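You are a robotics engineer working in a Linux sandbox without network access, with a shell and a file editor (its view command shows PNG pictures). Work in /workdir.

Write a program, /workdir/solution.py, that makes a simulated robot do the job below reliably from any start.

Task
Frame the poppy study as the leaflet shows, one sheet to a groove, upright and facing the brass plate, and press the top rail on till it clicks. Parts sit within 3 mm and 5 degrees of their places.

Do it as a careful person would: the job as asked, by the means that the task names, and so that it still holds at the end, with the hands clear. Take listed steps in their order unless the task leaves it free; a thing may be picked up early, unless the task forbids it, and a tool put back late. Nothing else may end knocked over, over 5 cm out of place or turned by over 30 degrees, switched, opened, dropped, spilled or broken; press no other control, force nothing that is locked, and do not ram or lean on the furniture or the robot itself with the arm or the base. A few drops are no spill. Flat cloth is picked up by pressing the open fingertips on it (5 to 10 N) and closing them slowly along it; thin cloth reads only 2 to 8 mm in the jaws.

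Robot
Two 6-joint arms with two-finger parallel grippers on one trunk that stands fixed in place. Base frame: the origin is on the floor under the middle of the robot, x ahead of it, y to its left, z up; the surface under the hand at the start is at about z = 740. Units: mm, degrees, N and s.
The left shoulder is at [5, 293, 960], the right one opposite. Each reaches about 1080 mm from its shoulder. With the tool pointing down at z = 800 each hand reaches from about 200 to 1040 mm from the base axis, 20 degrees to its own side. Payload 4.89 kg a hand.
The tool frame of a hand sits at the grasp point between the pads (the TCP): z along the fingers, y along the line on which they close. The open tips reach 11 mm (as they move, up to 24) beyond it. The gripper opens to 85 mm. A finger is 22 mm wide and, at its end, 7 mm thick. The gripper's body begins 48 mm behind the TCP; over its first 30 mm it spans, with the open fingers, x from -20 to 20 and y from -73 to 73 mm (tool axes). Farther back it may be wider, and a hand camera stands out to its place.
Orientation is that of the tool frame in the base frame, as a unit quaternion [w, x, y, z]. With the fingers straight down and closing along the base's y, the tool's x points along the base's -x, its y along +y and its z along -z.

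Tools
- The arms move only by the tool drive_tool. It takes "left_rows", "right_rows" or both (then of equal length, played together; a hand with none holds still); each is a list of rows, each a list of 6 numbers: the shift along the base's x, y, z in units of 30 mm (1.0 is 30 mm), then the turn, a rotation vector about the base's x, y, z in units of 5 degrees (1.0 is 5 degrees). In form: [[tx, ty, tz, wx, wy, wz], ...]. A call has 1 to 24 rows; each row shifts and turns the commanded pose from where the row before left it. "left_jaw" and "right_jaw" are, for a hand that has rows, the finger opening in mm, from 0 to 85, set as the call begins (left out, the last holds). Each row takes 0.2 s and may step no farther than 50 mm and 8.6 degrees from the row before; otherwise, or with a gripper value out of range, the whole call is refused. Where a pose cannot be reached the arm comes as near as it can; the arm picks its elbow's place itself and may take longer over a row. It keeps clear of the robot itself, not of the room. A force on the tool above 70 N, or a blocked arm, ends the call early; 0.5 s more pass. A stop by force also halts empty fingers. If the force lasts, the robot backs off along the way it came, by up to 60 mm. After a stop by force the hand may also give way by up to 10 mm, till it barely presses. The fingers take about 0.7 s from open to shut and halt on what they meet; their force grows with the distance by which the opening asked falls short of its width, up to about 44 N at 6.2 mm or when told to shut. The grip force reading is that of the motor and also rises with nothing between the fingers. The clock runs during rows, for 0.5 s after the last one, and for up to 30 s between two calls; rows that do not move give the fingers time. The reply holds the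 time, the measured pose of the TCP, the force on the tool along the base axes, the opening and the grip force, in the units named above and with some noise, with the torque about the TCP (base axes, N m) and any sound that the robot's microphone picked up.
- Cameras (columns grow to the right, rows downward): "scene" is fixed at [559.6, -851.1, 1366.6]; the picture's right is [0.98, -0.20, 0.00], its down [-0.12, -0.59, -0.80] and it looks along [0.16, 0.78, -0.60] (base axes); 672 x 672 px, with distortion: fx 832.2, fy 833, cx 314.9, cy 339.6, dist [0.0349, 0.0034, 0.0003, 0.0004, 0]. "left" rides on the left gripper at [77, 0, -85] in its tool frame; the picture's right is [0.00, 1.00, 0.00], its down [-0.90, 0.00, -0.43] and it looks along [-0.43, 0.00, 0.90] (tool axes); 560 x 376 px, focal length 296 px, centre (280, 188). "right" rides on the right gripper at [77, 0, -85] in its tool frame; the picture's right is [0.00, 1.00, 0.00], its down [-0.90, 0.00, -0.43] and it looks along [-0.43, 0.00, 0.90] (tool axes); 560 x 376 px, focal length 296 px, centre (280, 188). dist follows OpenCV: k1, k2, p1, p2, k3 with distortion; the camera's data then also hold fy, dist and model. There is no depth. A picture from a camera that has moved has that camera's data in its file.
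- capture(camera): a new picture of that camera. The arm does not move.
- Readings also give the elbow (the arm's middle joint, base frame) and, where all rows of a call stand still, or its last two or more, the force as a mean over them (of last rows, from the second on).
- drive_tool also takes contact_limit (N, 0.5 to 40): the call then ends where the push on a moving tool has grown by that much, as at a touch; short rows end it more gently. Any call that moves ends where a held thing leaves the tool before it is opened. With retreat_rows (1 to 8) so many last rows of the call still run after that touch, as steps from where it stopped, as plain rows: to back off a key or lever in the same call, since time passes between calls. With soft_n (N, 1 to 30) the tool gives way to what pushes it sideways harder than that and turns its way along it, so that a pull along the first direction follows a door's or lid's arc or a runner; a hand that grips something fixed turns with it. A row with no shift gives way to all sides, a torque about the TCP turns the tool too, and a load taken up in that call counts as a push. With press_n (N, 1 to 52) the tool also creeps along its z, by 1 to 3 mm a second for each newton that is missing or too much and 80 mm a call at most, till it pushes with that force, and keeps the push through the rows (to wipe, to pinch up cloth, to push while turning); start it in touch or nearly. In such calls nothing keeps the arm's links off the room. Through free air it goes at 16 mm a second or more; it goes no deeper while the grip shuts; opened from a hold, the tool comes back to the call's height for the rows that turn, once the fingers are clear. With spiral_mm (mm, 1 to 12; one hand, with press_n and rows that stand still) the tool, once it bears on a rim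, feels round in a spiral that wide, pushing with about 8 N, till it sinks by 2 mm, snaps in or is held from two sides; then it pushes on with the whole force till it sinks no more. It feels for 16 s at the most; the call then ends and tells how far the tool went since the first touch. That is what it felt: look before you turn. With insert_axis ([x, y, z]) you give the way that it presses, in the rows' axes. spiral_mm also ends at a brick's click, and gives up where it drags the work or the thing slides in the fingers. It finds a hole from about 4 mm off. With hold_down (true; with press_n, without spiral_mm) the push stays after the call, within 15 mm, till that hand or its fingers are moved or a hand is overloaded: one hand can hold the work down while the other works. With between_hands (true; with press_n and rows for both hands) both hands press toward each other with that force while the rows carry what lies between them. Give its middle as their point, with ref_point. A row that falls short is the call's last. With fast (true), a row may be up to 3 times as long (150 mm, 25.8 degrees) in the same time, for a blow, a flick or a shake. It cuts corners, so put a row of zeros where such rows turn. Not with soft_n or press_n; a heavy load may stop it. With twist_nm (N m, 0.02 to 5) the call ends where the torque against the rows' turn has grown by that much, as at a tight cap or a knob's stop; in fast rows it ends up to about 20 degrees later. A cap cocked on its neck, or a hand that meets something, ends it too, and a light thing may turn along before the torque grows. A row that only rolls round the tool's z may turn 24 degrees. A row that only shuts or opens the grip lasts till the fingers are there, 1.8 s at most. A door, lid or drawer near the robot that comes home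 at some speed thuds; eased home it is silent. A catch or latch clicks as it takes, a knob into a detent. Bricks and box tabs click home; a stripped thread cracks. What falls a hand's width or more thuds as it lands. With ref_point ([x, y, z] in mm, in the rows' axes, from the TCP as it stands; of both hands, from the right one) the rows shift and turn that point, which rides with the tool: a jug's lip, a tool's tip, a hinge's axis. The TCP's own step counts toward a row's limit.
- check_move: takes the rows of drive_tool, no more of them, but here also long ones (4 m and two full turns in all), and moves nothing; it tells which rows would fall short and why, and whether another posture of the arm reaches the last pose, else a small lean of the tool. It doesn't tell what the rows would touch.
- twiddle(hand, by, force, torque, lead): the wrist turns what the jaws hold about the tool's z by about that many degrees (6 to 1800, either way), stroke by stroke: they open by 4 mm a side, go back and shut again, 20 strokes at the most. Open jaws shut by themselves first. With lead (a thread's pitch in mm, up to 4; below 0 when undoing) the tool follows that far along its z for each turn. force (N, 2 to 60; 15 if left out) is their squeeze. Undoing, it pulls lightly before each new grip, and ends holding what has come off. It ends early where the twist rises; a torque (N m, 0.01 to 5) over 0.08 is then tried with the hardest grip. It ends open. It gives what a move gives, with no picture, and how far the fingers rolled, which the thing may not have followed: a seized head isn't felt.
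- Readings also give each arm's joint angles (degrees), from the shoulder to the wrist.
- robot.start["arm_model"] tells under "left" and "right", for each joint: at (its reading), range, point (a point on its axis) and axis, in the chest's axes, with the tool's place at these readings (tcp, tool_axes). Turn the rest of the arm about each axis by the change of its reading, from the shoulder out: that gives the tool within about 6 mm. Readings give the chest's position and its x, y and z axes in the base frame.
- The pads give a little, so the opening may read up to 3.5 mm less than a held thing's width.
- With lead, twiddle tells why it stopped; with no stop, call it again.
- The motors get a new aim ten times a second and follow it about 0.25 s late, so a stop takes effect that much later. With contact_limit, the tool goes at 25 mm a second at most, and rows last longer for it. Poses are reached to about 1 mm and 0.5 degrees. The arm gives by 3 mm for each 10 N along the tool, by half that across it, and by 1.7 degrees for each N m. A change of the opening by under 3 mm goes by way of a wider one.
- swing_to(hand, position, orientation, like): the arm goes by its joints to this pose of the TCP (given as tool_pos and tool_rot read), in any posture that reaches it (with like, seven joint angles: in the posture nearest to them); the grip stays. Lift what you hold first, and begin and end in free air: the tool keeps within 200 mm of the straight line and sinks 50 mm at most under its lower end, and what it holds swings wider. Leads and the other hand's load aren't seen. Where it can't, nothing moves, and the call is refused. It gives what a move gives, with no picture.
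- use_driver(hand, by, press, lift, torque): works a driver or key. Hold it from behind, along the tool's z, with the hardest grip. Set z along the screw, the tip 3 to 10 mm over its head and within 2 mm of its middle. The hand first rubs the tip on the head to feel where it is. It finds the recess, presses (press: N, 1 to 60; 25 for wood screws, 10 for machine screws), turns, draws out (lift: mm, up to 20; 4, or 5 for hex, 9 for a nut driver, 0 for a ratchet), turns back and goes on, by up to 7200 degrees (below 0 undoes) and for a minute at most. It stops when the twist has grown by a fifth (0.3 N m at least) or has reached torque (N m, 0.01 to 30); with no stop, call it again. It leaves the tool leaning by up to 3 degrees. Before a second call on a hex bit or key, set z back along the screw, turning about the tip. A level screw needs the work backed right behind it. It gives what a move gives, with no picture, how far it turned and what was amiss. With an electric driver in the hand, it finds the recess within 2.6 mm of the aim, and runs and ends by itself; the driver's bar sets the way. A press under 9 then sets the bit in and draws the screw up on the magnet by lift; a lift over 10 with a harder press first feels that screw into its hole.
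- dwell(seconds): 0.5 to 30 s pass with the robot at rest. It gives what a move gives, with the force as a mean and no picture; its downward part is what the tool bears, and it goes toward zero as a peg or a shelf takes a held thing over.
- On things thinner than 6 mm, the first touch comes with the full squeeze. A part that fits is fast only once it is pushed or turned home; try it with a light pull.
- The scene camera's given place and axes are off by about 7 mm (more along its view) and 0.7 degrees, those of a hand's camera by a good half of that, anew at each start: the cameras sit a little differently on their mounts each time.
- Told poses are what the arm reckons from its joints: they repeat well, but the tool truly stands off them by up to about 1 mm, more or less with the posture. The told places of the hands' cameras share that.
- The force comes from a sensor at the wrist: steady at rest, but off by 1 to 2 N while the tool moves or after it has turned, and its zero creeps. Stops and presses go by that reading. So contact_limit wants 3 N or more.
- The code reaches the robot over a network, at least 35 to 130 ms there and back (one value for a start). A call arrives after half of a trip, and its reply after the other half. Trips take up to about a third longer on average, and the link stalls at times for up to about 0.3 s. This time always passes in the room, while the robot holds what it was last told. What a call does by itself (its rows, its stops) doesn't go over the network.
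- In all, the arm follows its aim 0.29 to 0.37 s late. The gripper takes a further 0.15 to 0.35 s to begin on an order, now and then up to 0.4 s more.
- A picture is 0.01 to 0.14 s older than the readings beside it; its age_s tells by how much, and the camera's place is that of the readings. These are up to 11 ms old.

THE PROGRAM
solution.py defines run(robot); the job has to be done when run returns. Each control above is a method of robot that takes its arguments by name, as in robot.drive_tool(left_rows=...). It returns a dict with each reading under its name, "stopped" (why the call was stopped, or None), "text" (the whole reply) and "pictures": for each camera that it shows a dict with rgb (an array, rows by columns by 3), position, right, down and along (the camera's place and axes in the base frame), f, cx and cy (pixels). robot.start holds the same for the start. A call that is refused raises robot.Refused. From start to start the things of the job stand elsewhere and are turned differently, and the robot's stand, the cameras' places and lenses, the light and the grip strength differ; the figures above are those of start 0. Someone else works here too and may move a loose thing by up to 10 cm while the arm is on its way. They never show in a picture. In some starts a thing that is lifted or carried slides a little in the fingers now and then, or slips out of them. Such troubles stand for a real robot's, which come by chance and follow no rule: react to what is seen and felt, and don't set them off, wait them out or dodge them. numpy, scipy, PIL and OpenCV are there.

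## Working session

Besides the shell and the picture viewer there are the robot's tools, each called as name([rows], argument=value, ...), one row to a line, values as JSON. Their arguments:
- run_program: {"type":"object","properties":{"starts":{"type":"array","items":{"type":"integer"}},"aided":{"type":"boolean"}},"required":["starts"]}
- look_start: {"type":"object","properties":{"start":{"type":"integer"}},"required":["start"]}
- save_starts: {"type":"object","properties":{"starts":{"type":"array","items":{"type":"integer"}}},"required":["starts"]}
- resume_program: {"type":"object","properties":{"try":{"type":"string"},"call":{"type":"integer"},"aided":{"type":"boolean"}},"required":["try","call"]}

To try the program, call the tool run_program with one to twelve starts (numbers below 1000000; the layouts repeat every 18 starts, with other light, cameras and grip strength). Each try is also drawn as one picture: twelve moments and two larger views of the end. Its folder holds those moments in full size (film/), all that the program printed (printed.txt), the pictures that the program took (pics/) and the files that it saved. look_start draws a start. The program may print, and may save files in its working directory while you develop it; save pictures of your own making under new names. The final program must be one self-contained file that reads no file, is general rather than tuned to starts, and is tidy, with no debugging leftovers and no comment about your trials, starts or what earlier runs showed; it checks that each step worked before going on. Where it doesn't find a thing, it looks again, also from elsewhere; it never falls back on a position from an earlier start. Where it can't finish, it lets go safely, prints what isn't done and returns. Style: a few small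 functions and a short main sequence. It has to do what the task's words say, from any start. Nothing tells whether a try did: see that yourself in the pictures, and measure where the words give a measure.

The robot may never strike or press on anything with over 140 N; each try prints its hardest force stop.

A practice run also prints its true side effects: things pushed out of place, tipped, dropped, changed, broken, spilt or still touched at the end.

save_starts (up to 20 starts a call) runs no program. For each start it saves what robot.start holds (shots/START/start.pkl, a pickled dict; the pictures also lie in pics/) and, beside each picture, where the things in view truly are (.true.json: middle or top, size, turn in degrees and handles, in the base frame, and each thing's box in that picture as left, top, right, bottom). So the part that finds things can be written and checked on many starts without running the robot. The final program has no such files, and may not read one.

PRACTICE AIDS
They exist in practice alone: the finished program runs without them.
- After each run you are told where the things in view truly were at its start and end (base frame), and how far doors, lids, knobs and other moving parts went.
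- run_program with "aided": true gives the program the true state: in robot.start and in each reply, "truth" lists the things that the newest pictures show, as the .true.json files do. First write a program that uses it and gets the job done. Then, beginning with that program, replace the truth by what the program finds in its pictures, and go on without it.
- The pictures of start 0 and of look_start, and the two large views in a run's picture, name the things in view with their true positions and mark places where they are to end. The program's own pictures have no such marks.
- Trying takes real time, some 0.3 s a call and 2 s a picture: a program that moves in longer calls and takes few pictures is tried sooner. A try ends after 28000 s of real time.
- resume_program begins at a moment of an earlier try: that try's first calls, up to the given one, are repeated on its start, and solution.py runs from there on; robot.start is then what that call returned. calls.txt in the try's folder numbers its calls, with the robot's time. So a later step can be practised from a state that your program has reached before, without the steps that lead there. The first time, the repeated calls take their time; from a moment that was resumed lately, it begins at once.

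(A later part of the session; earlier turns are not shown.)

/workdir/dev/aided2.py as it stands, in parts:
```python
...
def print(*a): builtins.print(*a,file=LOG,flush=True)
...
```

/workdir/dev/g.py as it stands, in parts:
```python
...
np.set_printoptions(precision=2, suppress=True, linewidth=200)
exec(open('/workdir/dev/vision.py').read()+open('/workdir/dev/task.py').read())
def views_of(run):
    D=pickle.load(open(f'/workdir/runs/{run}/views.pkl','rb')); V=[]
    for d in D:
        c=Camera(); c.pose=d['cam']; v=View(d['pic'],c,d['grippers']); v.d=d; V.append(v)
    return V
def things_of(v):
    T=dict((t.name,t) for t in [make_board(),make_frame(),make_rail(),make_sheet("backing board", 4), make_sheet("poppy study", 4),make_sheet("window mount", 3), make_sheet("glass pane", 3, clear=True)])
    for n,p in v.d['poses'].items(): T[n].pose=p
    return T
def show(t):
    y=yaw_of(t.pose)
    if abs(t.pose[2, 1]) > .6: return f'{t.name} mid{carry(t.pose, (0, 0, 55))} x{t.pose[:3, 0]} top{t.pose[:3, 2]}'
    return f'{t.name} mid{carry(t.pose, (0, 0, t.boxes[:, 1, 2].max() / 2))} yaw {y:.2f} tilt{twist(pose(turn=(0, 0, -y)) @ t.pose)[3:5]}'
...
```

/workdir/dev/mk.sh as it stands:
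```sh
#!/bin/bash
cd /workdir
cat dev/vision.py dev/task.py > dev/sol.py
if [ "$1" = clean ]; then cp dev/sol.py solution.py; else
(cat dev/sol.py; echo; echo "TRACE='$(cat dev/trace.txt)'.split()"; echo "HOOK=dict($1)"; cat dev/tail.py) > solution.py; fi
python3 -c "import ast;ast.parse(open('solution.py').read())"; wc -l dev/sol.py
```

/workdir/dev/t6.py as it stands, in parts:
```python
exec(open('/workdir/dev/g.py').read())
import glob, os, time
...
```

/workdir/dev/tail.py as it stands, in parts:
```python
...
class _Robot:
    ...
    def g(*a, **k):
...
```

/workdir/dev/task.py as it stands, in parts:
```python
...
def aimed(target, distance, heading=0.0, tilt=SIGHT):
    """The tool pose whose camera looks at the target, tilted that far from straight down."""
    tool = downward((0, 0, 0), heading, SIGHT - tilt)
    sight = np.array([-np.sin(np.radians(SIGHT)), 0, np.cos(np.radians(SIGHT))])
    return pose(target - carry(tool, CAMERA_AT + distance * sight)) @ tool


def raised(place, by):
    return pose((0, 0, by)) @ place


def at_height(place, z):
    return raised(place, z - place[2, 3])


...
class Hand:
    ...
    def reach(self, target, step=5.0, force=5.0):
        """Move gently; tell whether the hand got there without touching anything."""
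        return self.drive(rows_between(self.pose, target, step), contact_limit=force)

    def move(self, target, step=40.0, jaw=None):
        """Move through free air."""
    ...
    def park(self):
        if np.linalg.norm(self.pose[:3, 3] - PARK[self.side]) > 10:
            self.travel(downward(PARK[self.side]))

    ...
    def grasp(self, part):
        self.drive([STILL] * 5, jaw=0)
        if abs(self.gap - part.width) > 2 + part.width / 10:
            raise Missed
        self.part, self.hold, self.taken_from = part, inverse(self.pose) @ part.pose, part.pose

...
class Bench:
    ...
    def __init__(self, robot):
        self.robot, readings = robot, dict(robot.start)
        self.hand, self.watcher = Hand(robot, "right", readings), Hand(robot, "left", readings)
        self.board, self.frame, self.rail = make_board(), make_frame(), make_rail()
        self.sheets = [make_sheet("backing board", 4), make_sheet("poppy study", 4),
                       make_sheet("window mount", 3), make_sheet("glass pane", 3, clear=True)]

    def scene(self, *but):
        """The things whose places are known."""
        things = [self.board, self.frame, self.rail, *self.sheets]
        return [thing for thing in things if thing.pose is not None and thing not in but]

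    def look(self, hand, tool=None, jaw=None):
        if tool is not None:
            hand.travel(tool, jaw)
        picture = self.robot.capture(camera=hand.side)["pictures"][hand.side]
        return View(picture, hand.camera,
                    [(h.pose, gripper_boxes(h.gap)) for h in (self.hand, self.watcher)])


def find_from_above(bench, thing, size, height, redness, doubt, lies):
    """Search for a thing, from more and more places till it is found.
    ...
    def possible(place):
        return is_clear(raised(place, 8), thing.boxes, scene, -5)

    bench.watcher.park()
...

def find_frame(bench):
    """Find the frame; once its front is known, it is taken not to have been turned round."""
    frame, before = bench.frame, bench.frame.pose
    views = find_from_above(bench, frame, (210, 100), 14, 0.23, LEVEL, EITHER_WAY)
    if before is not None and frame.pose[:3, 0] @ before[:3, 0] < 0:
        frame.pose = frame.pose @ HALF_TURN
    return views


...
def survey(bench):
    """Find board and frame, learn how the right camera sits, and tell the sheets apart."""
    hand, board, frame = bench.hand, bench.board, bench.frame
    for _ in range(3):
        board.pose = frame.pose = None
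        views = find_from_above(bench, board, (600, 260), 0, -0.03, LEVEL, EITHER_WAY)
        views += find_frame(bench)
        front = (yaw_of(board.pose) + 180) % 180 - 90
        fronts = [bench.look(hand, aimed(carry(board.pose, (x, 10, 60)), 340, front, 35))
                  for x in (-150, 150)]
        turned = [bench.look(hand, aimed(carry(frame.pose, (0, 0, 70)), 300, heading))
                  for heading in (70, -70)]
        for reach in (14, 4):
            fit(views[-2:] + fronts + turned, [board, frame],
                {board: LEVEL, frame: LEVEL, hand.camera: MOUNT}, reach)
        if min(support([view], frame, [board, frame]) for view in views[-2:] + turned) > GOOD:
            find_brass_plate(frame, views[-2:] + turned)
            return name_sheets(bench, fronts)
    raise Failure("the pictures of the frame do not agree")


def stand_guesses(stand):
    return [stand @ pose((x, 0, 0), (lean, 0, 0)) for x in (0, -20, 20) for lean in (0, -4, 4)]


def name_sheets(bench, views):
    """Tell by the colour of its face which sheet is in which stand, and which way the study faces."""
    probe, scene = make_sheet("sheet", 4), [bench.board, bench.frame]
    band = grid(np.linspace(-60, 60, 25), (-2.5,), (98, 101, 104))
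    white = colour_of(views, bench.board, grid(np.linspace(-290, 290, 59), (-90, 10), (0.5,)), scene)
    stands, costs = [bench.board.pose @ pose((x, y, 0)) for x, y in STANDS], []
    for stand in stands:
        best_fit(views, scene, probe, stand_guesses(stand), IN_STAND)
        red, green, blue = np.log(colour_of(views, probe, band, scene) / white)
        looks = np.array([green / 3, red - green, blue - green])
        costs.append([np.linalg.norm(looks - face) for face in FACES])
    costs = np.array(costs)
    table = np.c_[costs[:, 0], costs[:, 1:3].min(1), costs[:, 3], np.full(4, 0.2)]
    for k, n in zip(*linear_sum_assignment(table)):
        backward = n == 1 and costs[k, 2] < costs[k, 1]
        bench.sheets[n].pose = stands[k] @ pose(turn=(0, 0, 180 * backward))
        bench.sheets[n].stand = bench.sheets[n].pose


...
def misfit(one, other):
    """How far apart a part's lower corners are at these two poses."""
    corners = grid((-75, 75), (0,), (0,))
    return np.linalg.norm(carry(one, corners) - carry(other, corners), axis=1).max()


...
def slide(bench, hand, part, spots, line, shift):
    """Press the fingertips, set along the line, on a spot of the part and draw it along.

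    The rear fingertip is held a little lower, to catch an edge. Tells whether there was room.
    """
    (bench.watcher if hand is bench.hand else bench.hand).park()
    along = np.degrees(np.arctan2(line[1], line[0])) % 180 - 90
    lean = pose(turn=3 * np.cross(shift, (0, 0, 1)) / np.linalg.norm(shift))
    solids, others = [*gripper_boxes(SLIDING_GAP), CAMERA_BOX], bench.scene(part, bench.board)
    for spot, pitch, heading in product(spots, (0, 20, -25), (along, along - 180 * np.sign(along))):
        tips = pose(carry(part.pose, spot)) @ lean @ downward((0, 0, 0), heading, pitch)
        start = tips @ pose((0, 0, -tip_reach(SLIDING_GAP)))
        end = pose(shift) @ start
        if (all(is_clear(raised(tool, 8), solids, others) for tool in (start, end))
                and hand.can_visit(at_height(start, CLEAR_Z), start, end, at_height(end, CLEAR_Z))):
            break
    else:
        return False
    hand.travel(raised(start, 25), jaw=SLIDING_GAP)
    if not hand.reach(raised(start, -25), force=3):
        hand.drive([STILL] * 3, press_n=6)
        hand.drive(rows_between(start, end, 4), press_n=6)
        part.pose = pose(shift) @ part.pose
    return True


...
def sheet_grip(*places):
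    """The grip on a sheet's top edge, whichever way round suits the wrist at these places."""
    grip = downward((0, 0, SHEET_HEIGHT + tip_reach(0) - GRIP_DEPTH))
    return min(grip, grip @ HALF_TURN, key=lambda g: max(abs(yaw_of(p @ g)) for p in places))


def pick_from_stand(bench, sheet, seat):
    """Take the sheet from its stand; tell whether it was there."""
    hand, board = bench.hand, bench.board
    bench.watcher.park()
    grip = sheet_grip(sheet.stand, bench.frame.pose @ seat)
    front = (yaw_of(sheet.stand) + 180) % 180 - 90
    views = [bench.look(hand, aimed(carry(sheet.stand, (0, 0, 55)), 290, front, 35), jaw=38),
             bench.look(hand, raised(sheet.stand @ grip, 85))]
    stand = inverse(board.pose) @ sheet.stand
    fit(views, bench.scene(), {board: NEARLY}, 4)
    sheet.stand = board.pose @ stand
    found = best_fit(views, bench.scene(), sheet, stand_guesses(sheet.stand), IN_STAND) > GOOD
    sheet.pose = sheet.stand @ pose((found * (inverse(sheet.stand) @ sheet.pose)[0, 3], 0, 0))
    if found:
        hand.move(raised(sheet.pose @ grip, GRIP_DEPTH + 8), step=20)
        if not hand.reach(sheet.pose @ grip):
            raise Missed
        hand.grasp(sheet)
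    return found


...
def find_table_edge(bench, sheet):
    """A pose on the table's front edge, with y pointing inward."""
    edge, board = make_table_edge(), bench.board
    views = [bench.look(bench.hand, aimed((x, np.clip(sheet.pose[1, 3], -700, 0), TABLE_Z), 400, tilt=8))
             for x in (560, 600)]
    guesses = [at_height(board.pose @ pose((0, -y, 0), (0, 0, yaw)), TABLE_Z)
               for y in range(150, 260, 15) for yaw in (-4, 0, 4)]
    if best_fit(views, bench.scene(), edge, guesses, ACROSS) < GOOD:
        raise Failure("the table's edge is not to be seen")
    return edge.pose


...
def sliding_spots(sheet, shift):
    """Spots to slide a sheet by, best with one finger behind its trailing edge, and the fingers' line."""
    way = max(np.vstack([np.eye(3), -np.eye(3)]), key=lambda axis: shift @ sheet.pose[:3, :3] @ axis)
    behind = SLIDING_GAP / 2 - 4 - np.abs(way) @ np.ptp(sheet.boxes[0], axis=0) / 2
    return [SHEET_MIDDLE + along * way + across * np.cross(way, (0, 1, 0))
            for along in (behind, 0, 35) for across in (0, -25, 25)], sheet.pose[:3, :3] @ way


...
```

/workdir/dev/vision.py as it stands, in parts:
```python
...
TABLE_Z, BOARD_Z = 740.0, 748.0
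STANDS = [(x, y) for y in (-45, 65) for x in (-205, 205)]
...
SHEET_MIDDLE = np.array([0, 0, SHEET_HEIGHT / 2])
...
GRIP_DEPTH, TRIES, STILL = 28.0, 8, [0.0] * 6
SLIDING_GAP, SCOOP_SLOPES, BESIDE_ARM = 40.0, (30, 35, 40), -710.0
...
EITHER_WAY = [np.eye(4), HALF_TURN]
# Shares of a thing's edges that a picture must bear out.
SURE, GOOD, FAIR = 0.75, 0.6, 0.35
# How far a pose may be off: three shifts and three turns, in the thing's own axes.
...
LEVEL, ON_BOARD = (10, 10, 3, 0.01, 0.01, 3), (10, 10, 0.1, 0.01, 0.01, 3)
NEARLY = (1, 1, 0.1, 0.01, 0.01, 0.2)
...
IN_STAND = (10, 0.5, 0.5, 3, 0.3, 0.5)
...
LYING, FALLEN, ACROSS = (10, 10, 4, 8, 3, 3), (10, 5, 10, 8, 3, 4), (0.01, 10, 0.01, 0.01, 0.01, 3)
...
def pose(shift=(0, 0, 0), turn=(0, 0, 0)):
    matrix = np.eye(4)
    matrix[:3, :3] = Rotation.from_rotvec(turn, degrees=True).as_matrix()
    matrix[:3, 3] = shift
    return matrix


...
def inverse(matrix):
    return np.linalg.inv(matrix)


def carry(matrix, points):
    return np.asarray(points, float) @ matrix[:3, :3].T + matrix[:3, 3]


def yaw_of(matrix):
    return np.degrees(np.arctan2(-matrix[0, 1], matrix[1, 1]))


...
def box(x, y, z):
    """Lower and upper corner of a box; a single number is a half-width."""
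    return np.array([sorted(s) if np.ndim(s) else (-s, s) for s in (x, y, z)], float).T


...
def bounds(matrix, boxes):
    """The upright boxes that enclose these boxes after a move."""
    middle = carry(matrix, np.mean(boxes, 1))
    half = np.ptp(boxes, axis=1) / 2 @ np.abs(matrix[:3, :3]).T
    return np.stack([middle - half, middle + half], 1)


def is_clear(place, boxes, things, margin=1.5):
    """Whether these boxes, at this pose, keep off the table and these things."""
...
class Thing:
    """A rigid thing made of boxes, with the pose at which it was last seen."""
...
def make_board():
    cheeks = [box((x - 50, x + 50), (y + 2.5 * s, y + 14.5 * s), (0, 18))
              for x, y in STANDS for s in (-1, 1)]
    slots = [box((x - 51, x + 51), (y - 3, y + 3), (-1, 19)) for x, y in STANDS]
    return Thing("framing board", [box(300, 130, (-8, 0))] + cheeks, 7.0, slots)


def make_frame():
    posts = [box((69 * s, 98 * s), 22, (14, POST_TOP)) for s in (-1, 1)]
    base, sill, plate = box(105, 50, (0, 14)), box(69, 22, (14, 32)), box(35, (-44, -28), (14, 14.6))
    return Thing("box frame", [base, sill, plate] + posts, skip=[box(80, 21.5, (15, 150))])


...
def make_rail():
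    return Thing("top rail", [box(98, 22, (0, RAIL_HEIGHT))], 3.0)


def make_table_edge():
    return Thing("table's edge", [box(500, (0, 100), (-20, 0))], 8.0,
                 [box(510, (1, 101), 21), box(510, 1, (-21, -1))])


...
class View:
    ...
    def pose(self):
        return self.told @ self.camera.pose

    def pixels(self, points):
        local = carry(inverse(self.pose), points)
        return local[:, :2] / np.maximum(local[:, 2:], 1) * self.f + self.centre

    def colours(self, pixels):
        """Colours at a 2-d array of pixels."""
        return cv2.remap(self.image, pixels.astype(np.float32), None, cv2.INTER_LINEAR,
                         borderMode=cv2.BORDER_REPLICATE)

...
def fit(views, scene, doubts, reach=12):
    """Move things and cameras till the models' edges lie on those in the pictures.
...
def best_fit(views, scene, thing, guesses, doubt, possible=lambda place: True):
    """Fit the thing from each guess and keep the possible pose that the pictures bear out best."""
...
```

```bash
cd /workdir && cat > /tmp/p.py <<'E'
import re
def sub(path, pairs):
    s=open(path).read()
    for a,b in pairs:
        assert s.count(a)==1,(s.count(a),a)
        s=s.replace(a,b)
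    open(path,'w').write(s)
E
cat > /tmp/e.py <<'E'
exec(open('/tmp/p.py').read())
sub('/workdir/dev/vision.py',[
('SURE, GOOD, FAIR = 0.75, 0.6, 0.35','SURE, GOOD, FAIR = 0.82, 0.6, 0.35'),
('''def make_table_edge():''','''def make_leaflet_zone():
    """The space behind the board, in the board's axes, where the leaflet leans; it is kept out of."""
    return Thing("leaflet", [box(600, (205, 500), (-8, 40)), box(600, (230, 500), (40, 260))], 99, clear=True)


def make_table_edge():'''),
])
sub('/workdir/dev/task.py',[
('''        self.board, self.frame, self.rail = make_board(), make_frame(), make_rail()
''','''        self.board, self.frame, self.rail = make_board(), make_frame(), make_rail()
        self.leaflet = make_leaflet_zone()
'''),
('things = [self.board, self.frame, self.rail, *self.sheets]','things = [self.board, self.leaflet, self.frame, self.rail, *self.sheets]'),
('''        return is_clear(raised(place, 8), thing.boxes, scene, -5)
''','''        floats = is_clear(raised(place, -6), thing.boxes, scene)
        return is_clear(raised(place, 8), thing.boxes, scene, -5) and not floats
'''),
('''def find_frame(bench):''','''def find_board(bench):
    """Find the board; what is known to stand on it is taken to have moved with it."""
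    board = bench.board
    load = {thing: inverse(board.pose) @ thing.pose for thing in bench.scene(board)}
    for thing in load:
        thing.pose = None
    views = find_from_above(bench, board, (600, 260), 0, -0.03, LEVEL, EITHER_WAY)
    for thing, place in {**load, bench.leaflet: np.eye(4)}.items():
        thing.pose = board.pose @ place
    return views


def find_frame(bench):'''),
('''        board.pose = frame.pose = None
        views = find_from_above(bench, board, (600, 260), 0, -0.03, LEVEL, EITHER_WAY)
        views += find_frame(bench)
''','''        frame.pose = None
        views = find_board(bench) + find_frame(bench)
'''),
('''    stands, costs = [bench.board.pose @ pose((x, y, 0)) for x, y in STANDS], []
    for stand in stands:
        best_fit(views, scene, probe, stand_guesses(stand), IN_STAND)
''','''    costs = []
    for x, y in STANDS:
        best_fit(views, scene, probe, stand_guesses(bench.board.pose @ pose((x, y, 0))), IN_STAND)
'''),
('''        bench.sheets[n].pose = stands[k] @ pose(turn=(0, 0, 180 * backward))
        bench.sheets[n].stand = bench.sheets[n].pose
''','''        bench.sheets[n].stand = pose((*STANDS[k], 0), (0, 0, 180 * backward))
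        bench.sheets[n].pose = bench.board.pose @ bench.sheets[n].stand
'''),
('''        end = pose(shift) @ start
        if (all(is_clear(raised(tool, 8), solids, others) for tool in (start, end))
''','''        end = pose(shift) @ start
        way = [pose(shift * share) @ raised(start, 8) for share in np.linspace(0, 1, 12)]
        if (all(is_clear(tool, solids, others) for tool in way)
'''),
('''    hand, board = bench.hand, bench.board
    bench.watcher.park()
    grip = sheet_grip(sheet.stand, bench.frame.pose @ seat)
    front = (yaw_of(sheet.stand) + 180) % 180 - 90
    views = [bench.look(hand, aimed(carry(sheet.stand, (0, 0, 55)), 290, front, 35), jaw=38),
             bench.look(hand, raised(sheet.stand @ grip, 85))]
    stand = inverse(board.pose) @ sheet.stand
    fit(views, bench.scene(), {board: NEARLY}, 4)
    sheet.stand = board.pose @ stand
    found = best_fit(views, bench.scene(), sheet, stand_guesses(sheet.stand), IN_STAND) > GOOD
    sheet.pose = sheet.stand @ pose((found * (inverse(sheet.stand) @ sheet.pose)[0, 3], 0, 0))
    if found:
        hand.move(raised(sheet.pose @ grip, GRIP_DEPTH + 8), step=20)
        if not hand.reach(sheet.pose @ grip):
            raise Missed
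        hand.grasp(sheet)
    return found
''','''    hand, board, stand = bench.hand, bench.board, bench.board.pose @ sheet.stand
    bench.watcher.park()
    grip = sheet_grip(stand, bench.frame.pose @ seat)
    front = (yaw_of(stand) + 180) % 180 - 90
    views = [bench.look(hand, aimed(carry(stand, SHEET_MIDDLE), 290, front, 35), jaw=38),
             bench.look(hand, raised(stand @ grip, 85))]
    fit(views, bench.scene(), {board: NEARLY}, 4)
    stand = board.pose @ sheet.stand
    if best_fit(views, bench.scene(), sheet, stand_guesses(stand), IN_STAND) < GOOD:
        sheet.pose = stand
        find_board(bench)
        if misfit(sheet.pose, stand) > 6:
            raise Missed
        return False
    sheet.pose = stand @ pose(((inverse(stand) @ sheet.pose)[0, 3], 0, 0))
    hand.move(raised(sheet.pose @ grip, GRIP_DEPTH + 8), step=20)
    if not hand.reach(sheet.pose @ grip):
        raise Missed
    hand.grasp(sheet)
    return True
'''),
('''    edge, board = make_table_edge(), bench.board
    views = [bench.look(bench.hand, aimed((x, np.clip(sheet.pose[1, 3], -700, 0), TABLE_Z), 400, tilt=8))
             for x in (560, 600)]
    guesses = [at_height(board.pose @ pose((0, -y, 0), (0, 0, yaw)), TABLE_Z)
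               for y in range(150, 260, 15) for yaw in (-4, 0, 4)]
    if best_fit(views, bench.scene(), edge, guesses, ACROSS) < GOOD:
''','''    edge, x, y = make_table_edge(), bench.board.pose[0, 3], np.clip(sheet.pose[1, 3], -700, -80)
    views = [bench.look(bench.hand, aimed((x - before, y, TABLE_Z), 400, tilt=8)) for before in (130, 110, 75)]
    guesses = [pose((x - before, y, TABLE_Z), (0, 0, yaw))
               for before in range(135, 280, 15) for yaw in (-94, -90, -86)]
    if best_fit(views, bench.scene(), edge, guesses, ACROSS) < SURE:
'''),
('''    """Spots to slide a sheet by, best with one finger behind its trailing edge, and the fingers' line."""
    way = max(np.vstack([np.eye(3), -np.eye(3)]), key=lambda axis: shift @ sheet.pose[:3, :3] @ axis)
    behind = SLIDING_GAP / 2 - 4 - np.abs(way) @ np.ptp(sheet.boxes[0], axis=0) / 2
    return [SHEET_MIDDLE + along * way + across * np.cross(way, (0, 1, 0))
            for along in (behind, 0, 35) for across in (0, -25, 25)], sheet.pose[:3, :3] @ way
''','''    """Spots to slide a sheet by, and the fingers' line.

    Till it lies flat on the table, one finger best goes behind its trailing edge.
    """
    way = max(np.vstack([np.eye(3), -np.eye(3)]), key=lambda axis: shift @ sheet.pose[:3, :3] @ axis)
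    behind = SLIDING_GAP / 2 - 4 - np.abs(way) @ np.ptp(sheet.boxes[0], axis=0) / 2
    flat = bounds(sheet.pose, sheet.boxes)[0, 1, 2] < BOARD_Z + 1
    return [SHEET_MIDDLE + along * way + across * np.cross(way, (0, 1, 0))
            for along in (behind, 0, 35)[int(flat):] for across in (0, -25, 25)], sheet.pose[:3, :3] @ way
'''),
])
E
python3 /tmp/e.py && dev/mk.sh "backing=-1,window=1,glass=-1"
```

```text
1064 dev/sol.py
```

```bash
cd /workdir && cat > /tmp/e.py <<'E'
exec(open('/tmp/p.py').read())
sub('/workdir/dev/task.py',[
('''        floats = is_clear(raised(place, -6), thing.boxes, scene)
        return is_clear(raised(place, 8), thing.boxes, scene, -5) and not floats
''','''        return is_clear(raised(place, 8), thing.boxes, scene, -5)
'''),
])
sub('/workdir/dev/g.py',[('make_board(),make_frame()','make_board(),make_leaflet_zone(),make_frame()')])
E
python3 /tmp/e.py && echo " find_board find_frame find_fallen" >> dev/trace.txt && tr '\n' ' ' < dev/trace.txt > /tmp/t && cp /tmp/t dev/trace.txt && dev/mk.sh "backing=-1,window=1"
```

```text
1063 dev/sol.py
```

run_program(starts=[37,41,42], aided=true)

```text
start 37: the program ran to its end; ended at 463 s after 293 calls; force stops 0; side effects: none; picture: runs/030_start37/film.png
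truly, at the start (base frame, mm): box frame middle [724.0, -197.0, 822.0], turned -85.0 degrees; glass pane middle [620.0, -1.0, 803.0], turned -85.0 degrees; window mount middle [772.0, -398.0, 803.0], turned -85.0 degrees; poppy study middle [659.0, -409.0, 803.0], turned -85.0 degrees; backing board middle [730.0, 10.0, 803.0], turned -85.0 degrees; top rail middle [541.0, -205.0, 755.0], turned 92.0 degrees; framing board middle [684.0, -200.0, 753.0], turned -85.0 degrees
truly, at the end (base frame, mm): box frame middle [721.0, -196.0, 822.0], turned -84.0 degrees; window mount middle [856.0, -560.0, 741.0], turned -84.0 degrees; poppy study middle [726.0, -197.0, 830.0], turned -84.0 degrees; backing board middle [735.0, -195.0, 830.0], turned -84.0 degrees; top rail middle [538.0, -206.0, 755.0], turned 93.0 degrees; orange duster middle [849.0, -740.0, 755.0], its own corners [[868.0, -713.0, 741.0], [879.0, -797.0, 741.0], [808.0, -691.0, 741.0], [792.0, -631.0, 741.0]], 35% lying open; yellow painting shirt middle [672.0, 435.0, 764.0], its own corners (two of the hem, then the upper outer ends) [[647.0, 462.0, 741.0], [634.0, 414.0, 742.0], [696.0, 344.0, 741.0], [577.0, 513.0, 743.0]], the middle of its top edge [674.0, 476.0, 741.0], 25% lying open; red duster middle [669.0, -903.0, 754.0], its own corners [[752.0, -842.0, 741.0], [748.0, -956.0, 741.0], [678.0, -1017.0, 741.0], [548.0, -873.0, 741.0]], 42% lying open
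Stopped: the fallen window mount cannot be slid to the table's edge. Not fitted: window mount, glass pane, top rail.

start 41: the program ran to its end; ended at 648 s after 381 calls; force stops 0; side effects: none; picture: runs/030_start41/film.png
truly, at the start (base frame, mm): box frame middle [704.0, -253.0, 822.0], turned 165.0 degrees; glass pane middle [647.0, -3.0, 803.0], turned -91.0 degrees; window mount middle [750.0, -415.0, 803.0], turned -91.0 degrees; poppy study middle [637.0, -413.0, 803.0], turned -91.0 degrees; backing board middle [757.0, -5.0, 803.0], turned -91.0 degrees; top rail middle [607.0, -45.0, 757.0], turned 88.0 degrees
truly, at the end (base frame, mm): box frame middle [704.0, -253.0, 822.0], turned 165.0 degrees; window mount middle [540.0, -686.0, 741.0], turned -115.0 degrees; poppy study middle [703.0, -258.0, 830.0], turned 165.0 degrees; backing board middle [700.0, -267.0, 830.0], turned 165.0 degrees; red duster middle [669.0, -903.0, 754.0], its own corners [[752.0, -842.0, 741.0], [749.0, -956.0, 741.0], [678.0, -1017.0, 741.0], [548.0, -873.0, 741.0]], 42% lying open; orange duster middle [842.0, -746.0, 755.0], its own corners [[860.0, -715.0, 741.0], [884.0, -797.0, 741.0], [789.0, -706.0, 742.0], [760.0, -657.0, 741.0]], 34% lying open
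Stopped: the fallen window mount cannot be slid to the table's edge. Not fitted: window mount, glass pane, top rail.

start 42: the program ran to its end; ended at 768 s after 477 calls; force stops 0; side effects: none; picture: runs/030_start42/film.png
truly, at the start (base frame, mm): box frame middle [721.0, -234.0, 822.0], turned -88.0 degrees; glass pane middle [629.0, -32.0, 803.0], turned -88.0 degrees; window mount middle [756.0, -438.0, 803.0], turned -88.0 degrees; poppy study middle [642.0, -442.0, 803.0], turned -88.0 degrees; backing board middle [739.0, -29.0, 803.0], turned -88.0 degrees; top rail middle [552.0, -164.0, 757.0], turned -102.0 degrees; framing board middle [681.0, -236.0, 753.0], turned -88.0 degrees; frame leaflet middle [961.0, -299.0, 873.0], turned -86.0 degrees
truly, at the end (base frame, mm): box frame middle [721.0, -234.0, 822.0], turned -88.0 degrees; glass pane middle [624.0, -32.0, 803.0], turned -88.0 degrees; window mount middle [829.0, -606.0, 741.0], turned -88.0 degrees; poppy study middle [725.0, -234.0, 830.0], turned -88.0 degrees; backing board middle [735.0, -234.0, 830.0], turned -88.0 degrees; top rail middle [553.0, -164.0, 757.0], turned -102.0 degrees; orange duster middle [849.0, -789.0, 756.0], its own corners [[868.0, -763.0, 741.0], [879.0, -847.0, 741.0], [809.0, -740.0, 741.0], [792.0, -683.0, 740.0]], 35% lying open; frame leaflet middle [961.0, -299.0, 873.0], turned -86.0 degrees; red duster middle [669.0, -953.0, 754.0], its own corners [[752.0, -892.0, 741.0], [749.0, -1006.0, 741.0], [678.0, -1067.0, 741.0], [548.0, -923.0, 741.0]], 42% lying open
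Stopped: the fallen window mount cannot be slid to the table's edge. Not fitted: window mount, glass pane, top rail.
```

```bash
cd /workdir && for s in 37 41 42; do echo "=== $s"; awk '/HOOK topple window/{f=1} f' runs/030_start$s/log.txt | grep "best_fit\|press_n\|\* window\|!!\|STOP\|== slide\|-> slide" | cut -c1-190 | head -70; done
```

```text
=== 37
       * window mount ([767.0, -398.0, 827.0], -84.0, 0, [772.0, 882.0])
       * window mount ([782.0, -396.0, 821.0], -84.0, 8, [766.0, 876.0])
       * window mount ([837.0, -391.0, 749.0], -84.0, 98, [740.0, 758.0])
  best_fit [26, 27] 9 0.39 window mount mid[ 770.91 -380.75  803.21] yaw -84.20 tilt[-6.76 -0.1 ]
   best_fit [28, 29] 14 0.91 framing board mid[ 681.74 -201.97  757.18] yaw -84.16 tilt[-0. -0.]
   best_fit [30, 31] 42 1.00 window mount mid[ 837.27 -392.22  750.44] x[ 0.1  -0.99  0.  ] top[-0.98 -0.1   0.14]
   best_fit [32, 33, 34] 30 1.00 table's edge mid[ 497.51 -397.75  740.  ] yaw -90.03 tilt[-0.  0.]
  == slide window mount
   #119 201.5 r [831.8, -332.3, 771.8] 6.0 F [0.2, 0.2, 0.9] gap 40.3 0.1 {'contact_limit': 3} STOP  the force on the tool changed by as much as  
         * window mount ([836.0, -391.0, 749.0], -84.0, 98, [740.0, 757.0])
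   #120 202.8 r [831.7, -332.0, 771.6] 6.1 F [-1.4, 0.2, 7.5] gap 40.7 1.2 {'press_n': 6}  
   #121 208.3 r [840.6, -426.8, 771.7] 5.6 F [-0.6, 4.2, 5.3] gap 41.1 3.4 {'press_n': 6}  
         * window mount ([850.0, -481.0, 747.0], -84.0, 94, [740.0, 754.0])
   #122 213.6 r [850.5, -520.4, 768.9] 5.6 F [0.1, 0.6, 0.2] gap 40.3 0.0 {'press_n': 6}  
         * window mount ([856.0, -560.0, 741.0], -84.0, 90, [740.0, 743.0])
  -> slide True
   best_fit [35, 36] 42 1.00 window mount mid[ 855.63 -561.28  745.78] x[ 0.1 -1.   0. ] top[-1.   -0.1   0.01]
  == slide window mount
   #131 226.9 r [855.3, -560.2, 763.7] 5.5 F [-0.1, -0.2, 0.8] gap 40.3 0.0 {'contact_limit': 3} STOP  the force on the tool changed by as much as  
   #132 228.2 r [855.3, -560.3, 763.6] 5.5 F [-1.2, -0.1, 5.8] gap 40.7 0.4 {'press_n': 6}  
   #133 229.9 r [858.0, -576.5, 763.4] 5.6 F [-1.4, 4.3, 6.2] gap 41.1 2.8 {'press_n': 6}  
  -> slide True
   best_fit [37, 38] 42 0.99 window mount mid[ 856.44 -561.47  742.41] x[ 0.1  -0.99 -0.01] top[-0.99 -0.1  -0.01]
  == slide window mount
   #142 243.1 r [856.7, -561.0, 763.9] 5.8 F [-0.7, -0.5, 1.0] gap 40.3 0.2 {'contact_limit': 3} STOP  the force on the tool changed by as much as  
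   #143 244.4 r [856.7, -561.0, 763.8] 6.0 F [-1.8, -0.3, 6.8] gap 40.7 0.9 {'press_n': 6}  
   #144 246.1 r [858.7, -576.8, 763.6] 6.0 F [-1.2, 3.6, 5.8] gap 41.1 2.0 {'press_n': 6}  
  -> slide True
   best_fit [39, 40] 42 1.00 window mount mid[ 854.83 -561.17  747.82] x[ 0.09 -1.    0.01] top[-1.   -0.09  0.02]
  == slide window mount
   #153 258.9 r [849.3, -501.6, 771.7] 5.3 F [0.4, 0.0, 1.0] gap 40.3 0.2 {'contact_limit': 3} STOP  the force on the tool changed by as much as  
   #154 260.2 r [849.4, -501.6, 771.6] 5.4 F [-1.3, 0.1, 6.2] gap 40.7 0.6 {'press_n': 6}  
   #155 261.9 r [851.2, -520.3, 768.4] 5.3 F [0.3, 0.4, -0.2] gap 40.3 0.0 {'press_n': 6}  
  -> slide True
   best_fit [41, 42] 42 1.00 window mount mid[ 854.83 -560.87  747.62] x[ 0.09 -1.    0.02] top[-1.   -0.09  0.02]
  == slide window mount
   #164 274.6 r [849.4, -501.0, 771.7] 5.2 F [-0.1, -0.1, 1.7] gap 40.3 0.4 {'contact_limit': 3} STOP  the force on the tool changed by as much as  
   #165 275.9 r [849.6, -501.1, 771.6] 5.7 F [-0.4, 0.0, 6.5] gap 40.3 1.2 {'press_n': 6}  
   #166 277.6 r [851.7, -519.8, 768.5] 5.7 F [-0.1, 0.6, 0.3] gap 40.3 0.0 {'press_n': 6}  
  -> slide True
   best_fit [43, 44] 42 0.99 window mount mid[ 856.73 -561.61  742.15] x[ 0.1  -0.99 -0.01] top[-0.99 -0.1  -0.01]
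  == slide window mount
   #175 290.6 r [856.9, -561.0, 763.9] 5.8 F [-0.5, 0.1, 1.0] gap 40.3 0.1 {'contact_limit': 3} STOP  the force on the tool changed by as much as  
   #176 291.9 r [857.0, -561.1, 763.8] 5.8 F [-1.5, -0.4, 5.6] gap 40.3 0.1 {'press_n': 6}  
   #177 293.6 r [858.6, -577.0, 763.6] 5.8 F [-0.2, 3.4, 4.9] gap 40.7 2.1 {'press_n': 6}  
  -> slide True
   best_fit [45, 46] 42 0.99 window mount mid[ 856.48 -561.54  742.29] x[ 0.1  -1.   -0.01] top[-0.99 -0.1  -0.01]
  == slide window mount
   #186 306.8 r [855.9, -560.6, 764.0] 6.0 F [-0.5, 0.0, 1.2] gap 40.3 0.3 {'contact_limit': 3} STOP  the force on the tool changed by as much as  
   #187 308.1 r [856.0, -560.6, 763.9] 6.0 F [-1.6, 0.0, 5.9] gap 40.3 0.5 {'press_n': 6}  
   #188 309.8 r [858.8, -577.0, 763.4] 6.0 F [-1.3, 4.1, 6.3] gap 41.1 2.1 {'press_n': 6}  
  -> slide True
   best_fit [47, 48] 42 0.99 window mount mid[ 856.36 -561.8   742.44] x[ 0.1  -0.99 -0.01] top[-0.99 -0.1  -0.01]
  == slide window mount
   #197 322.8 r [856.3, -560.9, 763.9] 5.9 F [-0.4, 0.0, 0.9] gap 40.3 0.1 {'contact_limit': 3} STOP  the force on the tool changed by as much as  
   #198 324.1 r [856.3, -560.9, 763.7] 5.9 F [-2.4, 0.2, 6.9] gap 40.7 0.8 {'press_n': 6}  
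   #199 325.8 r [859.2, -576.9, 763.4] 5.9 F [-0.2, 4.1, 5.2] gap 41.1 2.1 {'press_n': 6}  
  -> slide True
   best_fit [49, 50] 42 0.99 window mount mid[ 854.46 -561.07  748.37] x[ 0.09 -1.    0.02] top[-1.   -0.09  0.03]
  == slide window mount
   #208 338.6 r [848.5, -501.1, 772.1] 5.3 F [-0.3, -0.5, 1.9] gap 40.3 0.0 {'contact_limit': 3} STOP  the force on the tool changed by as much as  
   #209 339.9 r [848.5, -501.2, 772.0] 5.3 F [-1.3, -0.7, 6.1] gap 40.3 0.7 {'press_n': 6}  
   #210 341.6 r [850.6, -520.1, 768.6] 5.3 F [-0.1, 0.0, -0.6] gap 40.3 0.0 {'press_n': 6}  
  -> slide True
   best_fit [51, 52] 42 0.99 window mount mid[ 854.65 -561.21  747.86] x[ 0.09 -1.    0.01] top[-1.   -0.09  0.02]
  == slide window mount
   #219 354.5 r [849.3, -500.9, 771.8] 5.5 F [-0.3, 0.0, 1.2] gap 40.3 0.0 {'contact_limit': 3} STOP  the force on the tool changed by as much as  
   #220 355.8 r [849.3, -501.1, 771.7] 5.5 F [-1.2, 0.5, 6.2] gap 40.7 1.0 {'press_n': 6}  
   #221 357.5 r [851.5, -520.4, 768.9] 5.5 F [-0.4, 0.5, 0.1] gap 40.3 0.0 {'press_n': 6}  
  -> slide True
=== 41
       * window mount ([748.0, -415.0, 827.0], -91.0, 0, [772.0, 882.0])
       * window mount ([762.0, -415.0, 824.0], -91.0, 8, [769.0, 879.0])
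       * window mount ([818.0, -416.0, 749.0], -92.0, 97, [740.0, 758.0])
  best_fit [47, 48] 9 0.40 window mount mid[ 753.17 -393.25  802.36] yaw -91.56 tilt[-6.36  0.04]
   best_fit [49, 50] 14 0.94 framing board mid[ 687.33 -207.98  756.29] yaw -91.35 tilt[-0. -0.]
   best_fit [51, 52] 42 1.00 window mount mid[ 818.06 -415.36  750.09] x[-0.04 -1.    0.  ] top[-0.99  0.04  0.14]
   best_fit [53, 54, 55] 30 1.00 table's edge mid[ 497.8 -413.1  740. ] yaw -89.95 tilt[0. 0.]
  == slide window mount
   #204 350.6 r [845.1, -356.3, 763.9] -2.3 F [-0.2, 0.0, 0.5] gap 40.5 0.1 {'contact_limit': 3} STOP  the force on the tool changed by as much as  
         * window mount ([818.0, -416.0, 749.0], -93.0, 97, [740.0, 757.0])
   #205 351.9 r [845.1, -356.7, 763.7] -2.2 F [-3.5, 0.8, 6.1] gap 40.9 1.0 {'press_n': 6}  
   #206 357.5 r [843.3, -451.3, 763.5] -2.6 F [0.4, 3.7, 5.2] gap 40.9 2.1 {'press_n': 6}  
         * window mount ([812.0, -503.0, 747.0], -102.0, 94, [740.0, 755.0])
   #207 363.8 r [841.2, -547.9, 763.7] -2.1 F [-0.2, 3.4, 4.7] gap 40.9 1.7 {'press_n': 6}  
         * window mount ([804.0, -598.0, 747.0], -112.0, 95, [740.0, 753.0])
  -> slide True
         * window mount ([803.0, -598.0, 746.0], -112.0, 94, [741.0, 752.0])
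   best_fit [56, 57] 42 1.00 window mount mid[ 803.22 -597.05  746.81] x[-0.37 -0.93 -0.01] top[-0.93  0.37  0.06]
  == slide window mount
   #216 377.4 r [825.2, -540.9, 764.1] -21.7 F [-0.6, -0.1, 1.1] gap 39.5 0.0 {'contact_limit': 3} STOP  the force on the tool changed by as much as  
   #217 378.8 r [825.4, -540.5, 763.7] -21.7 F [-1.4, 0.9, 7.1] gap 40.5 1.2 {'press_n': 6}  
   #218 380.7 r [825.4, -560.7, 763.7] -21.6 F [-0.1, 3.6, 6.3] gap 40.9 1.9 {'press_n': 6}  
         * window mount ([798.0, -610.0, 743.0], -112.0, 90, [740.0, 747.0])
  -> slide True
         * window mount ([798.0, -610.0, 743.0], -112.0, 90, [740.0, 746.0])
   best_fit [58, 59] 42 1.00 window mount mid[ 798.53 -609.15  743.34] x[-0.37 -0.93  0.01] top[-0.93  0.37 -0.01]
  == slide window mount
   #227 395.1 r [799.3, -608.1, 764.1] 68.1 F [-0.9, 0.7, 1.6] gap 39.5 0.2 {'contact_limit': 3} STOP  the force on the tool changed by as much as  
   #228 396.5 r [800.0, -608.5, 763.6] 68.1 F [-0.4, 0.1, 5.4] gap 40.1 0.3 {'press_n': 6}  
   #229 402.0 r [711.8, -639.4, 763.8] 68.1 F [2.7, 2.2, 6.9] gap 40.9 0.6 {'press_n': 6}  
         * window mount ([734.0, -618.0, 742.0], -107.0, 90, [740.0, 743.0])
   #230 407.5 r [622.7, -670.7, 763.7] 68.1 F [3.0, 1.5, 4.9] gap 40.5 1.2 {'press_n': 6}  
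         * window mount ([686.0, -645.0, 741.0], -106.0, 90, [740.0, 743.0])
   #231 413.2 r [533.5, -701.7, 763.8] 68.1 F [3.3, 1.8, 5.9] gap 40.5 2.3 {'press_n': 6}  
         * window mount ([601.0, -681.0, 741.0], -112.0, 90, [740.0, 743.0])
   #232 414.5 r [521.8, -706.0, 763.9] 68.1 F [1.7, 1.4, 3.1] gap 40.1 0.9 {'press_n': 6}  
         * window mount ([590.0, -685.0, 741.0], -112.0, 90, [740.0, 743.0])
  -> slide True
         * window mount ([589.0, -686.0, 741.0], -112.0, 90, [740.0, 743.0])
   best_fit [60, 61] 42 1.00 window mount mid[ 588.6  -684.81  743.19] x[-0.37 -0.93 -0.  ] top[-0.93  0.37 -0.  ]
  == slide window mount
   #241 429.7 r [589.7, -684.2, 764.0] 68.1 F [-0.5, 0.0, 0.5] gap 39.5 0.0 {'contact_limit': 3} STOP  the force on the tool changed by as much as  
   #242 431.0 r [590.2, -684.5, 763.5] 68.1 F [0.0, -0.1, 5.5] gap 40.1 0.6 {'press_n': 6}  
   #243 435.5 r [522.5, -708.7, 763.3] 68.4 F [2.7, 2.4, 5.4] gap 40.5 1.3 {'press_n': 6}  
         * window mount ([545.0, -678.0, 741.0], -114.0, 90, [740.0, 743.0])
  -> slide True
   best_fit [62, 63] 42 1.00 window mount mid[ 544.51 -677.51  742.94] x[-0.41 -0.91 -0.  ] top[-0.91  0.41 -0.01]
  == slide window mount
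   #252 449.4 r [545.2, -676.7, 764.0] -24.4 F [-0.1, -0.2, 1.0] gap 39.5 0.1 {'contact_limit': 3} STOP  the force on the tool changed by as much as  
   #253 450.7 r [545.3, -676.5, 763.6] -24.3 F [-1.3, 0.6, 6.7] gap 40.1 1.7 {'press_n': 6}  
   #254 453.7 r [521.6, -709.2, 763.7] -24.3 F [1.5, 3.3, 5.1] gap 40.5 1.6 {'press_n': 6}  
         * window mount ([540.0, -686.0, 741.0], -115.0, 90, [740.0, 743.0])
  -> slide True
   best_fit [64, 65] 42 1.00 window mount mid[ 540.3  -685.27  743.35] x[-0.42 -0.91 -0.  ] top[-0.91  0.42 -0.  ]
  == slide window mount
   #263 466.9 r [541.5, -684.5, 763.9] -24.4 F [-0.8, 0.0, 1.5] gap 39.5 0.0 {'contact_limit': 3} STOP  the force on the tool changed by as much as  
   #264 468.3 r [541.5, -684.4, 763.5] -24.4 F [-1.6, 1.0, 6.9] gap 40.1 1.1 {'press_n': 6}  
   #265 470.6 r [522.4, -708.3, 763.7] -24.4 F [1.5, 3.2, 4.9] gap 40.9 2.7 {'press_n': 6}  
  -> slide True
   best_fit [66, 67] 42 1.00 window mount mid[ 540.3  -685.22  743.32] x[-0.42 -0.91 -0.  ] top[-0.91  0.42 -0.  ]
  == slide window mount
   #274 483.7 r [540.8, -684.4, 763.7] -24.5 F [-0.8, -0.2, 1.3] gap 39.5 0.1 {'contact_limit': 3} STOP  the force on the tool changed by as much as  
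   #275 485.1 r [540.8, -684.3, 763.4] -24.5 F [-1.5, 1.0, 6.9] gap 40.1 0.7 {'press_n': 6}  
   #276 487.6 r [521.9, -708.8, 763.5] -24.4 F [2.7, 4.1, 6.4] gap 41.2 2.4 {'press_n': 6}  
  -> slide True
   best_fit [68, 69] 42 1.00 window mount mid[ 539.94 -685.16  743.12] x[-0.42 -0.91 -0.  ] top[-0.91  0.42 -0.  ]
  == slide window mount
   #285 500.7 r [541.1, -684.2, 763.9] -24.5 F [-1.1, -0.5, 0.6] gap 39.5 0.0 {'contact_limit': 3} STOP  the force on the tool changed by as much as  
   #286 502.1 r [540.9, -684.5, 763.6] -24.4 F [0.7, 0.6, 6.2] gap 40.5 1.4 {'press_n': 6}  
   #287 504.4 r [521.5, -708.0, 763.4] -24.8 F [2.2, 3.0, 4.5] gap 40.9 2.3 {'press_n': 6}  
=== 42
       * window mount ([753.0, -438.0, 827.0], -88.0, 0, [772.0, 882.0])
       * window mount ([768.0, -437.0, 825.0], -88.0, 8, [770.0, 880.0])
       * window mount ([814.0, -438.0, 755.0], -87.0, 105, [740.0, 771.0])
  best_fit [82, 83] 9 0.34 window mount mid[ 756.01 -418.15  803.64] yaw -87.84 tilt[-4.88 -0.06]
   best_fit [84, 85] 14 0.80 framing board mid[ 681.14 -235.1   756.58] yaw -88.17 tilt[-0. -0.]
   best_fit [86, 87] 42 0.99 window mount mid[ 814.24 -437.37  756.44] x[ 0.04 -1.    0.01] top[-0.97 -0.04  0.25]
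   best_fit [88, 89, 90] 30 1.00 table's edge mid[ 497.92 -439.57  740.  ] yaw -90.03 tilt[-0.  0.]
  == slide window mount
   #303 501.0 r [812.5, -377.8, 771.9] 2.6 F [-0.3, -1.0, 0.9] gap 40.4 0.1 {'contact_limit': 3} STOP  the force on the tool changed by as much as  
   #304 502.3 r [812.5, -377.4, 771.6] 2.6 F [-2.0, 0.0, 7.3] gap 40.8 0.9 {'press_n': 6}  
   #305 507.9 r [814.8, -471.8, 771.4] 2.6 F [-1.3, 5.1, 6.1] gap 41.2 3.0 {'press_n': 6}  
         * window mount ([823.0, -527.0, 754.0], -88.0, 104, [740.0, 769.0])
   #306 513.2 r [817.2, -565.6, 769.5] 2.6 F [0.1, 0.0, 0.4] gap 40.4 0.0 {'press_n': 6}  
         * window mount ([829.0, -606.0, 741.0], -88.0, 90, [740.0, 743.0])
  -> slide True
   best_fit [91, 92] 42 1.00 window mount mid[ 829.14 -606.06  742.45] x[ 0.05 -1.   -0.01] top[-1.   -0.05 -0.02]
  == slide window mount
   #315 526.6 r [829.5, -605.3, 763.8] 2.7 F [-0.2, 0.1, 1.6] gap 40.4 0.5 {'contact_limit': 3} STOP  the force on the tool changed by as much as  
   #316 527.9 r [829.5, -605.4, 763.7] 2.6 F [-1.3, -0.3, 5.8] gap 40.4 0.8 {'press_n': 6}  
   #317 529.6 r [830.0, -622.2, 763.7] 2.8 F [0.3, 3.6, 5.5] gap 40.8 2.6 {'press_n': 6}  
  -> slide True
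   best_fit [93, 94] 42 1.00 window mount mid[ 829.42 -606.11  742.29] x[ 0.05 -1.   -0.02] top[-1.   -0.05 -0.03]
  == slide window mount
   #326 542.8 r [829.3, -605.1, 763.8] 2.5 F [0.4, 0.3, 1.6] gap 40.4 0.3 {'contact_limit': 3} STOP  the force on the tool changed by as much as  
   #327 544.1 r [829.2, -605.1, 763.7] 2.5 F [-0.9, -0.2, 6.0] gap 40.4 0.6 {'press_n': 6}  
   #328 545.8 r [830.5, -622.3, 763.4] 2.5 F [0.4, 3.7, 5.5] gap 40.8 2.4 {'press_n': 6}  
  -> slide True
   best_fit [95, 96] 42 1.00 window mount mid[ 829.24 -606.02  742.3 ] x[ 0.05 -1.   -0.02] top[-1.   -0.05 -0.03]
  == slide window mount
   #337 559.0 r [829.8, -604.5, 763.9] 2.6 F [0.0, 0.2, 1.4] gap 40.4 0.0 {'contact_limit': 3} STOP  the force on the tool changed by as much as  
   #338 560.4 r [829.8, -604.6, 763.8] 2.6 F [-1.2, -0.3, 5.8] gap 40.4 0.6 {'press_n': 6}  
   #339 562.1 r [830.6, -621.7, 763.7] 2.5 F [-0.4, 3.9, 5.6] gap 40.8 2.8 {'press_n': 6}  
  -> slide True
   best_fit [97, 98] 42 1.00 window mount mid[ 829.5  -606.23  741.63] x[ 0.05 -1.   -0.02] top[-1.   -0.05 -0.03]
  == slide window mount
   #348 575.3 r [829.2, -605.1, 763.4] 2.6 F [0.2, -0.4, 0.8] gap 40.4 0.2 {'contact_limit': 3} STOP  the force on the tool changed by as much as  
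   #349 576.6 r [829.2, -605.1, 763.2] 2.6 F [-1.7, -0.2, 7.1] gap 40.8 1.5 {'press_n': 6}  
   #350 578.4 r [829.9, -621.9, 763.2] 2.6 F [-1.2, 3.3, 5.6] gap 40.8 2.6 {'press_n': 6}  
  -> slide True
   best_fit [99, 100] 42 1.00 window mount mid[ 829.07 -606.06  742.21] x[ 0.05 -1.   -0.02] top[-1.   -0.05 -0.03]
  == slide window mount
   #359 591.5 r [829.7, -605.1, 763.8] 2.3 F [-0.2, -0.7, 1.9] gap 40.4 0.1 {'contact_limit': 3} STOP  the force on the tool changed by as much as  
   #360 592.9 r [829.7, -605.2, 763.7] 2.3 F [-1.3, -0.3, 6.5] gap 40.4 0.9 {'press_n': 6}  
   #361 594.6 r [829.9, -622.3, 763.6] 2.3 F [0.3, 3.6, 6.0] gap 40.8 1.9 {'press_n': 6}  
  -> slide True
   best_fit [101, 102] 42 1.00 window mount mid[ 829.19 -606.12  742.63] x[ 0.05 -1.   -0.01] top[-1.   -0.05 -0.02]
  == slide window mount
   #370 607.8 r [829.3, -605.0, 763.8] 2.4 F [0.1, -0.2, 1.3] gap 40.4 0.5 {'contact_limit': 3} STOP  the force on the tool changed by as much as  
   #371 609.1 r [829.3, -605.1, 763.6] 2.5 F [-1.2, -0.1, 6.2] gap 40.4 0.6 {'press_n': 6}  
   #372 610.8 r [830.1, -621.4, 763.6] 2.6 F [0.3, 3.2, 5.7] gap 40.8 2.6 {'press_n': 6}  
  -> slide True
   best_fit [103, 104] 42 1.00 window mount mid[ 829.43 -606.17  742.12] x[ 0.05 -1.   -0.02] top[-1.   -0.05 -0.03]
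  == slide window mount
   #381 624.3 r [829.9, -605.2, 763.6] 2.8 F [0.1, -0.4, 1.1] gap 40.4 0.2 {'contact_limit': 3} STOP  the force on the tool changed by as much as  
   #382 625.6 r [830.0, -605.2, 763.7] 2.9 F [-1.8, 0.1, 6.2] gap 40.4 0.6 {'press_n': 6}  
   #383 627.4 r [830.9, -621.7, 763.7] 2.9 F [0.3, 3.9, 5.2] gap 40.8 2.2 {'press_n': 6}  
  -> slide True
   best_fit [105, 106] 42 1.00 window mount mid[ 829.14 -606.21  742.16] x[ 0.05 -1.   -0.02] top[-1.   -0.05 -0.03]
  == slide window mount
   #392 640.9 r [829.2, -604.5, 763.9] 2.8 F [0.0, 0.8, 0.9] gap 40.4 0.2 {'contact_limit': 3} STOP  the force on the tool changed by as much as  
   #393 642.2 r [829.2, -604.7, 763.8] 2.8 F [-1.6, 0.1, 6.3] gap 40.4 0.5 {'press_n': 6}  
   #394 643.9 r [829.8, -621.6, 763.6] 2.8 F [-0.3, 4.3, 6.1] gap 40.8 1.9 {'press_n': 6}  
  -> slide True
   best_fit [107, 108] 42 1.00 window mount mid[ 829.41 -606.13  742.3 ] x[ 0.05 -1.   -0.01] top[-1.   -0.05 -0.02]
  == slide window mount
   #403 657.2 r [829.5, -605.1, 763.7] 2.6 F [0.2, -0.6, 1.1] gap 40.4 0.0 {'contact_limit': 3} STOP  the force on the tool changed by as much as  
   #404 658.7 r [829.5, -605.3, 763.6] 2.6 F [-1.2, -0.1, 6.1] gap 40.4 0.1 {'press_n': 6}  
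   #405 660.4 r [830.1, -622.4, 763.5] 2.6 F [0.0, 3.6, 6.1] gap 40.8 2.3 {'press_n': 6}  
  -> slide True
   best_fit [109, 110] 42 1.00 window mount mid[ 829.45 -606.34  741.29] x[ 0.05 -1.   -0.02] top[-1.   -0.05 -0.03]
```

```bash
cd /workdir && cat > /tmp/a.py <<'E'
exec(open('/workdir/dev/g.py').read())
V=views_of('030_start42'); v=V[94]
T=things_of(V[95]); m=T['window mount']; print(show(m))
xs,zs=np.arange(-90,90,.25),np.arange(-15,125,.25)
P=np.stack(np.broadcast_arrays(xs,0,zs[:,None]),2)
im=v.colours(v.pixels(carry(m.pose,P.reshape(-1,3))).reshape(*P.shape[:2],2))
g=im.sum(2); thr=(g.max()+np.median(g[200:300,300:400]))/2
for r in (200,280,360): print('x',xs[np.where(np.diff((g[r]>thr).astype(int)))[0]])
for c in (250,360,470): print('z',zs[np.where(np.diff((g[:,c]>thr).astype(int)))[0]])
cv2.imwrite('/workdir/v/a.png',np.hstack([cv2.resize(v.d['pic']['rgb'],(834,560)),im.astype(np.uint8)])[...,::-1])
E
python3 /tmp/a.py
```

```text
window mount mid[ 830.   -624.29  742.29] x[ 0.05 -1.   -0.02] top[1.   0.05 0.03]
x [-74.25  37.    56.5 ]
x [-74.25  37.    56.5 ]
x [-74.25  37.25  56.5 ]
z [  0.    19.75  91.   110.25]
z [  0.25  20.    91.   110.5 ]
z [  0.25  20.    90.75 110.5 ]
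```

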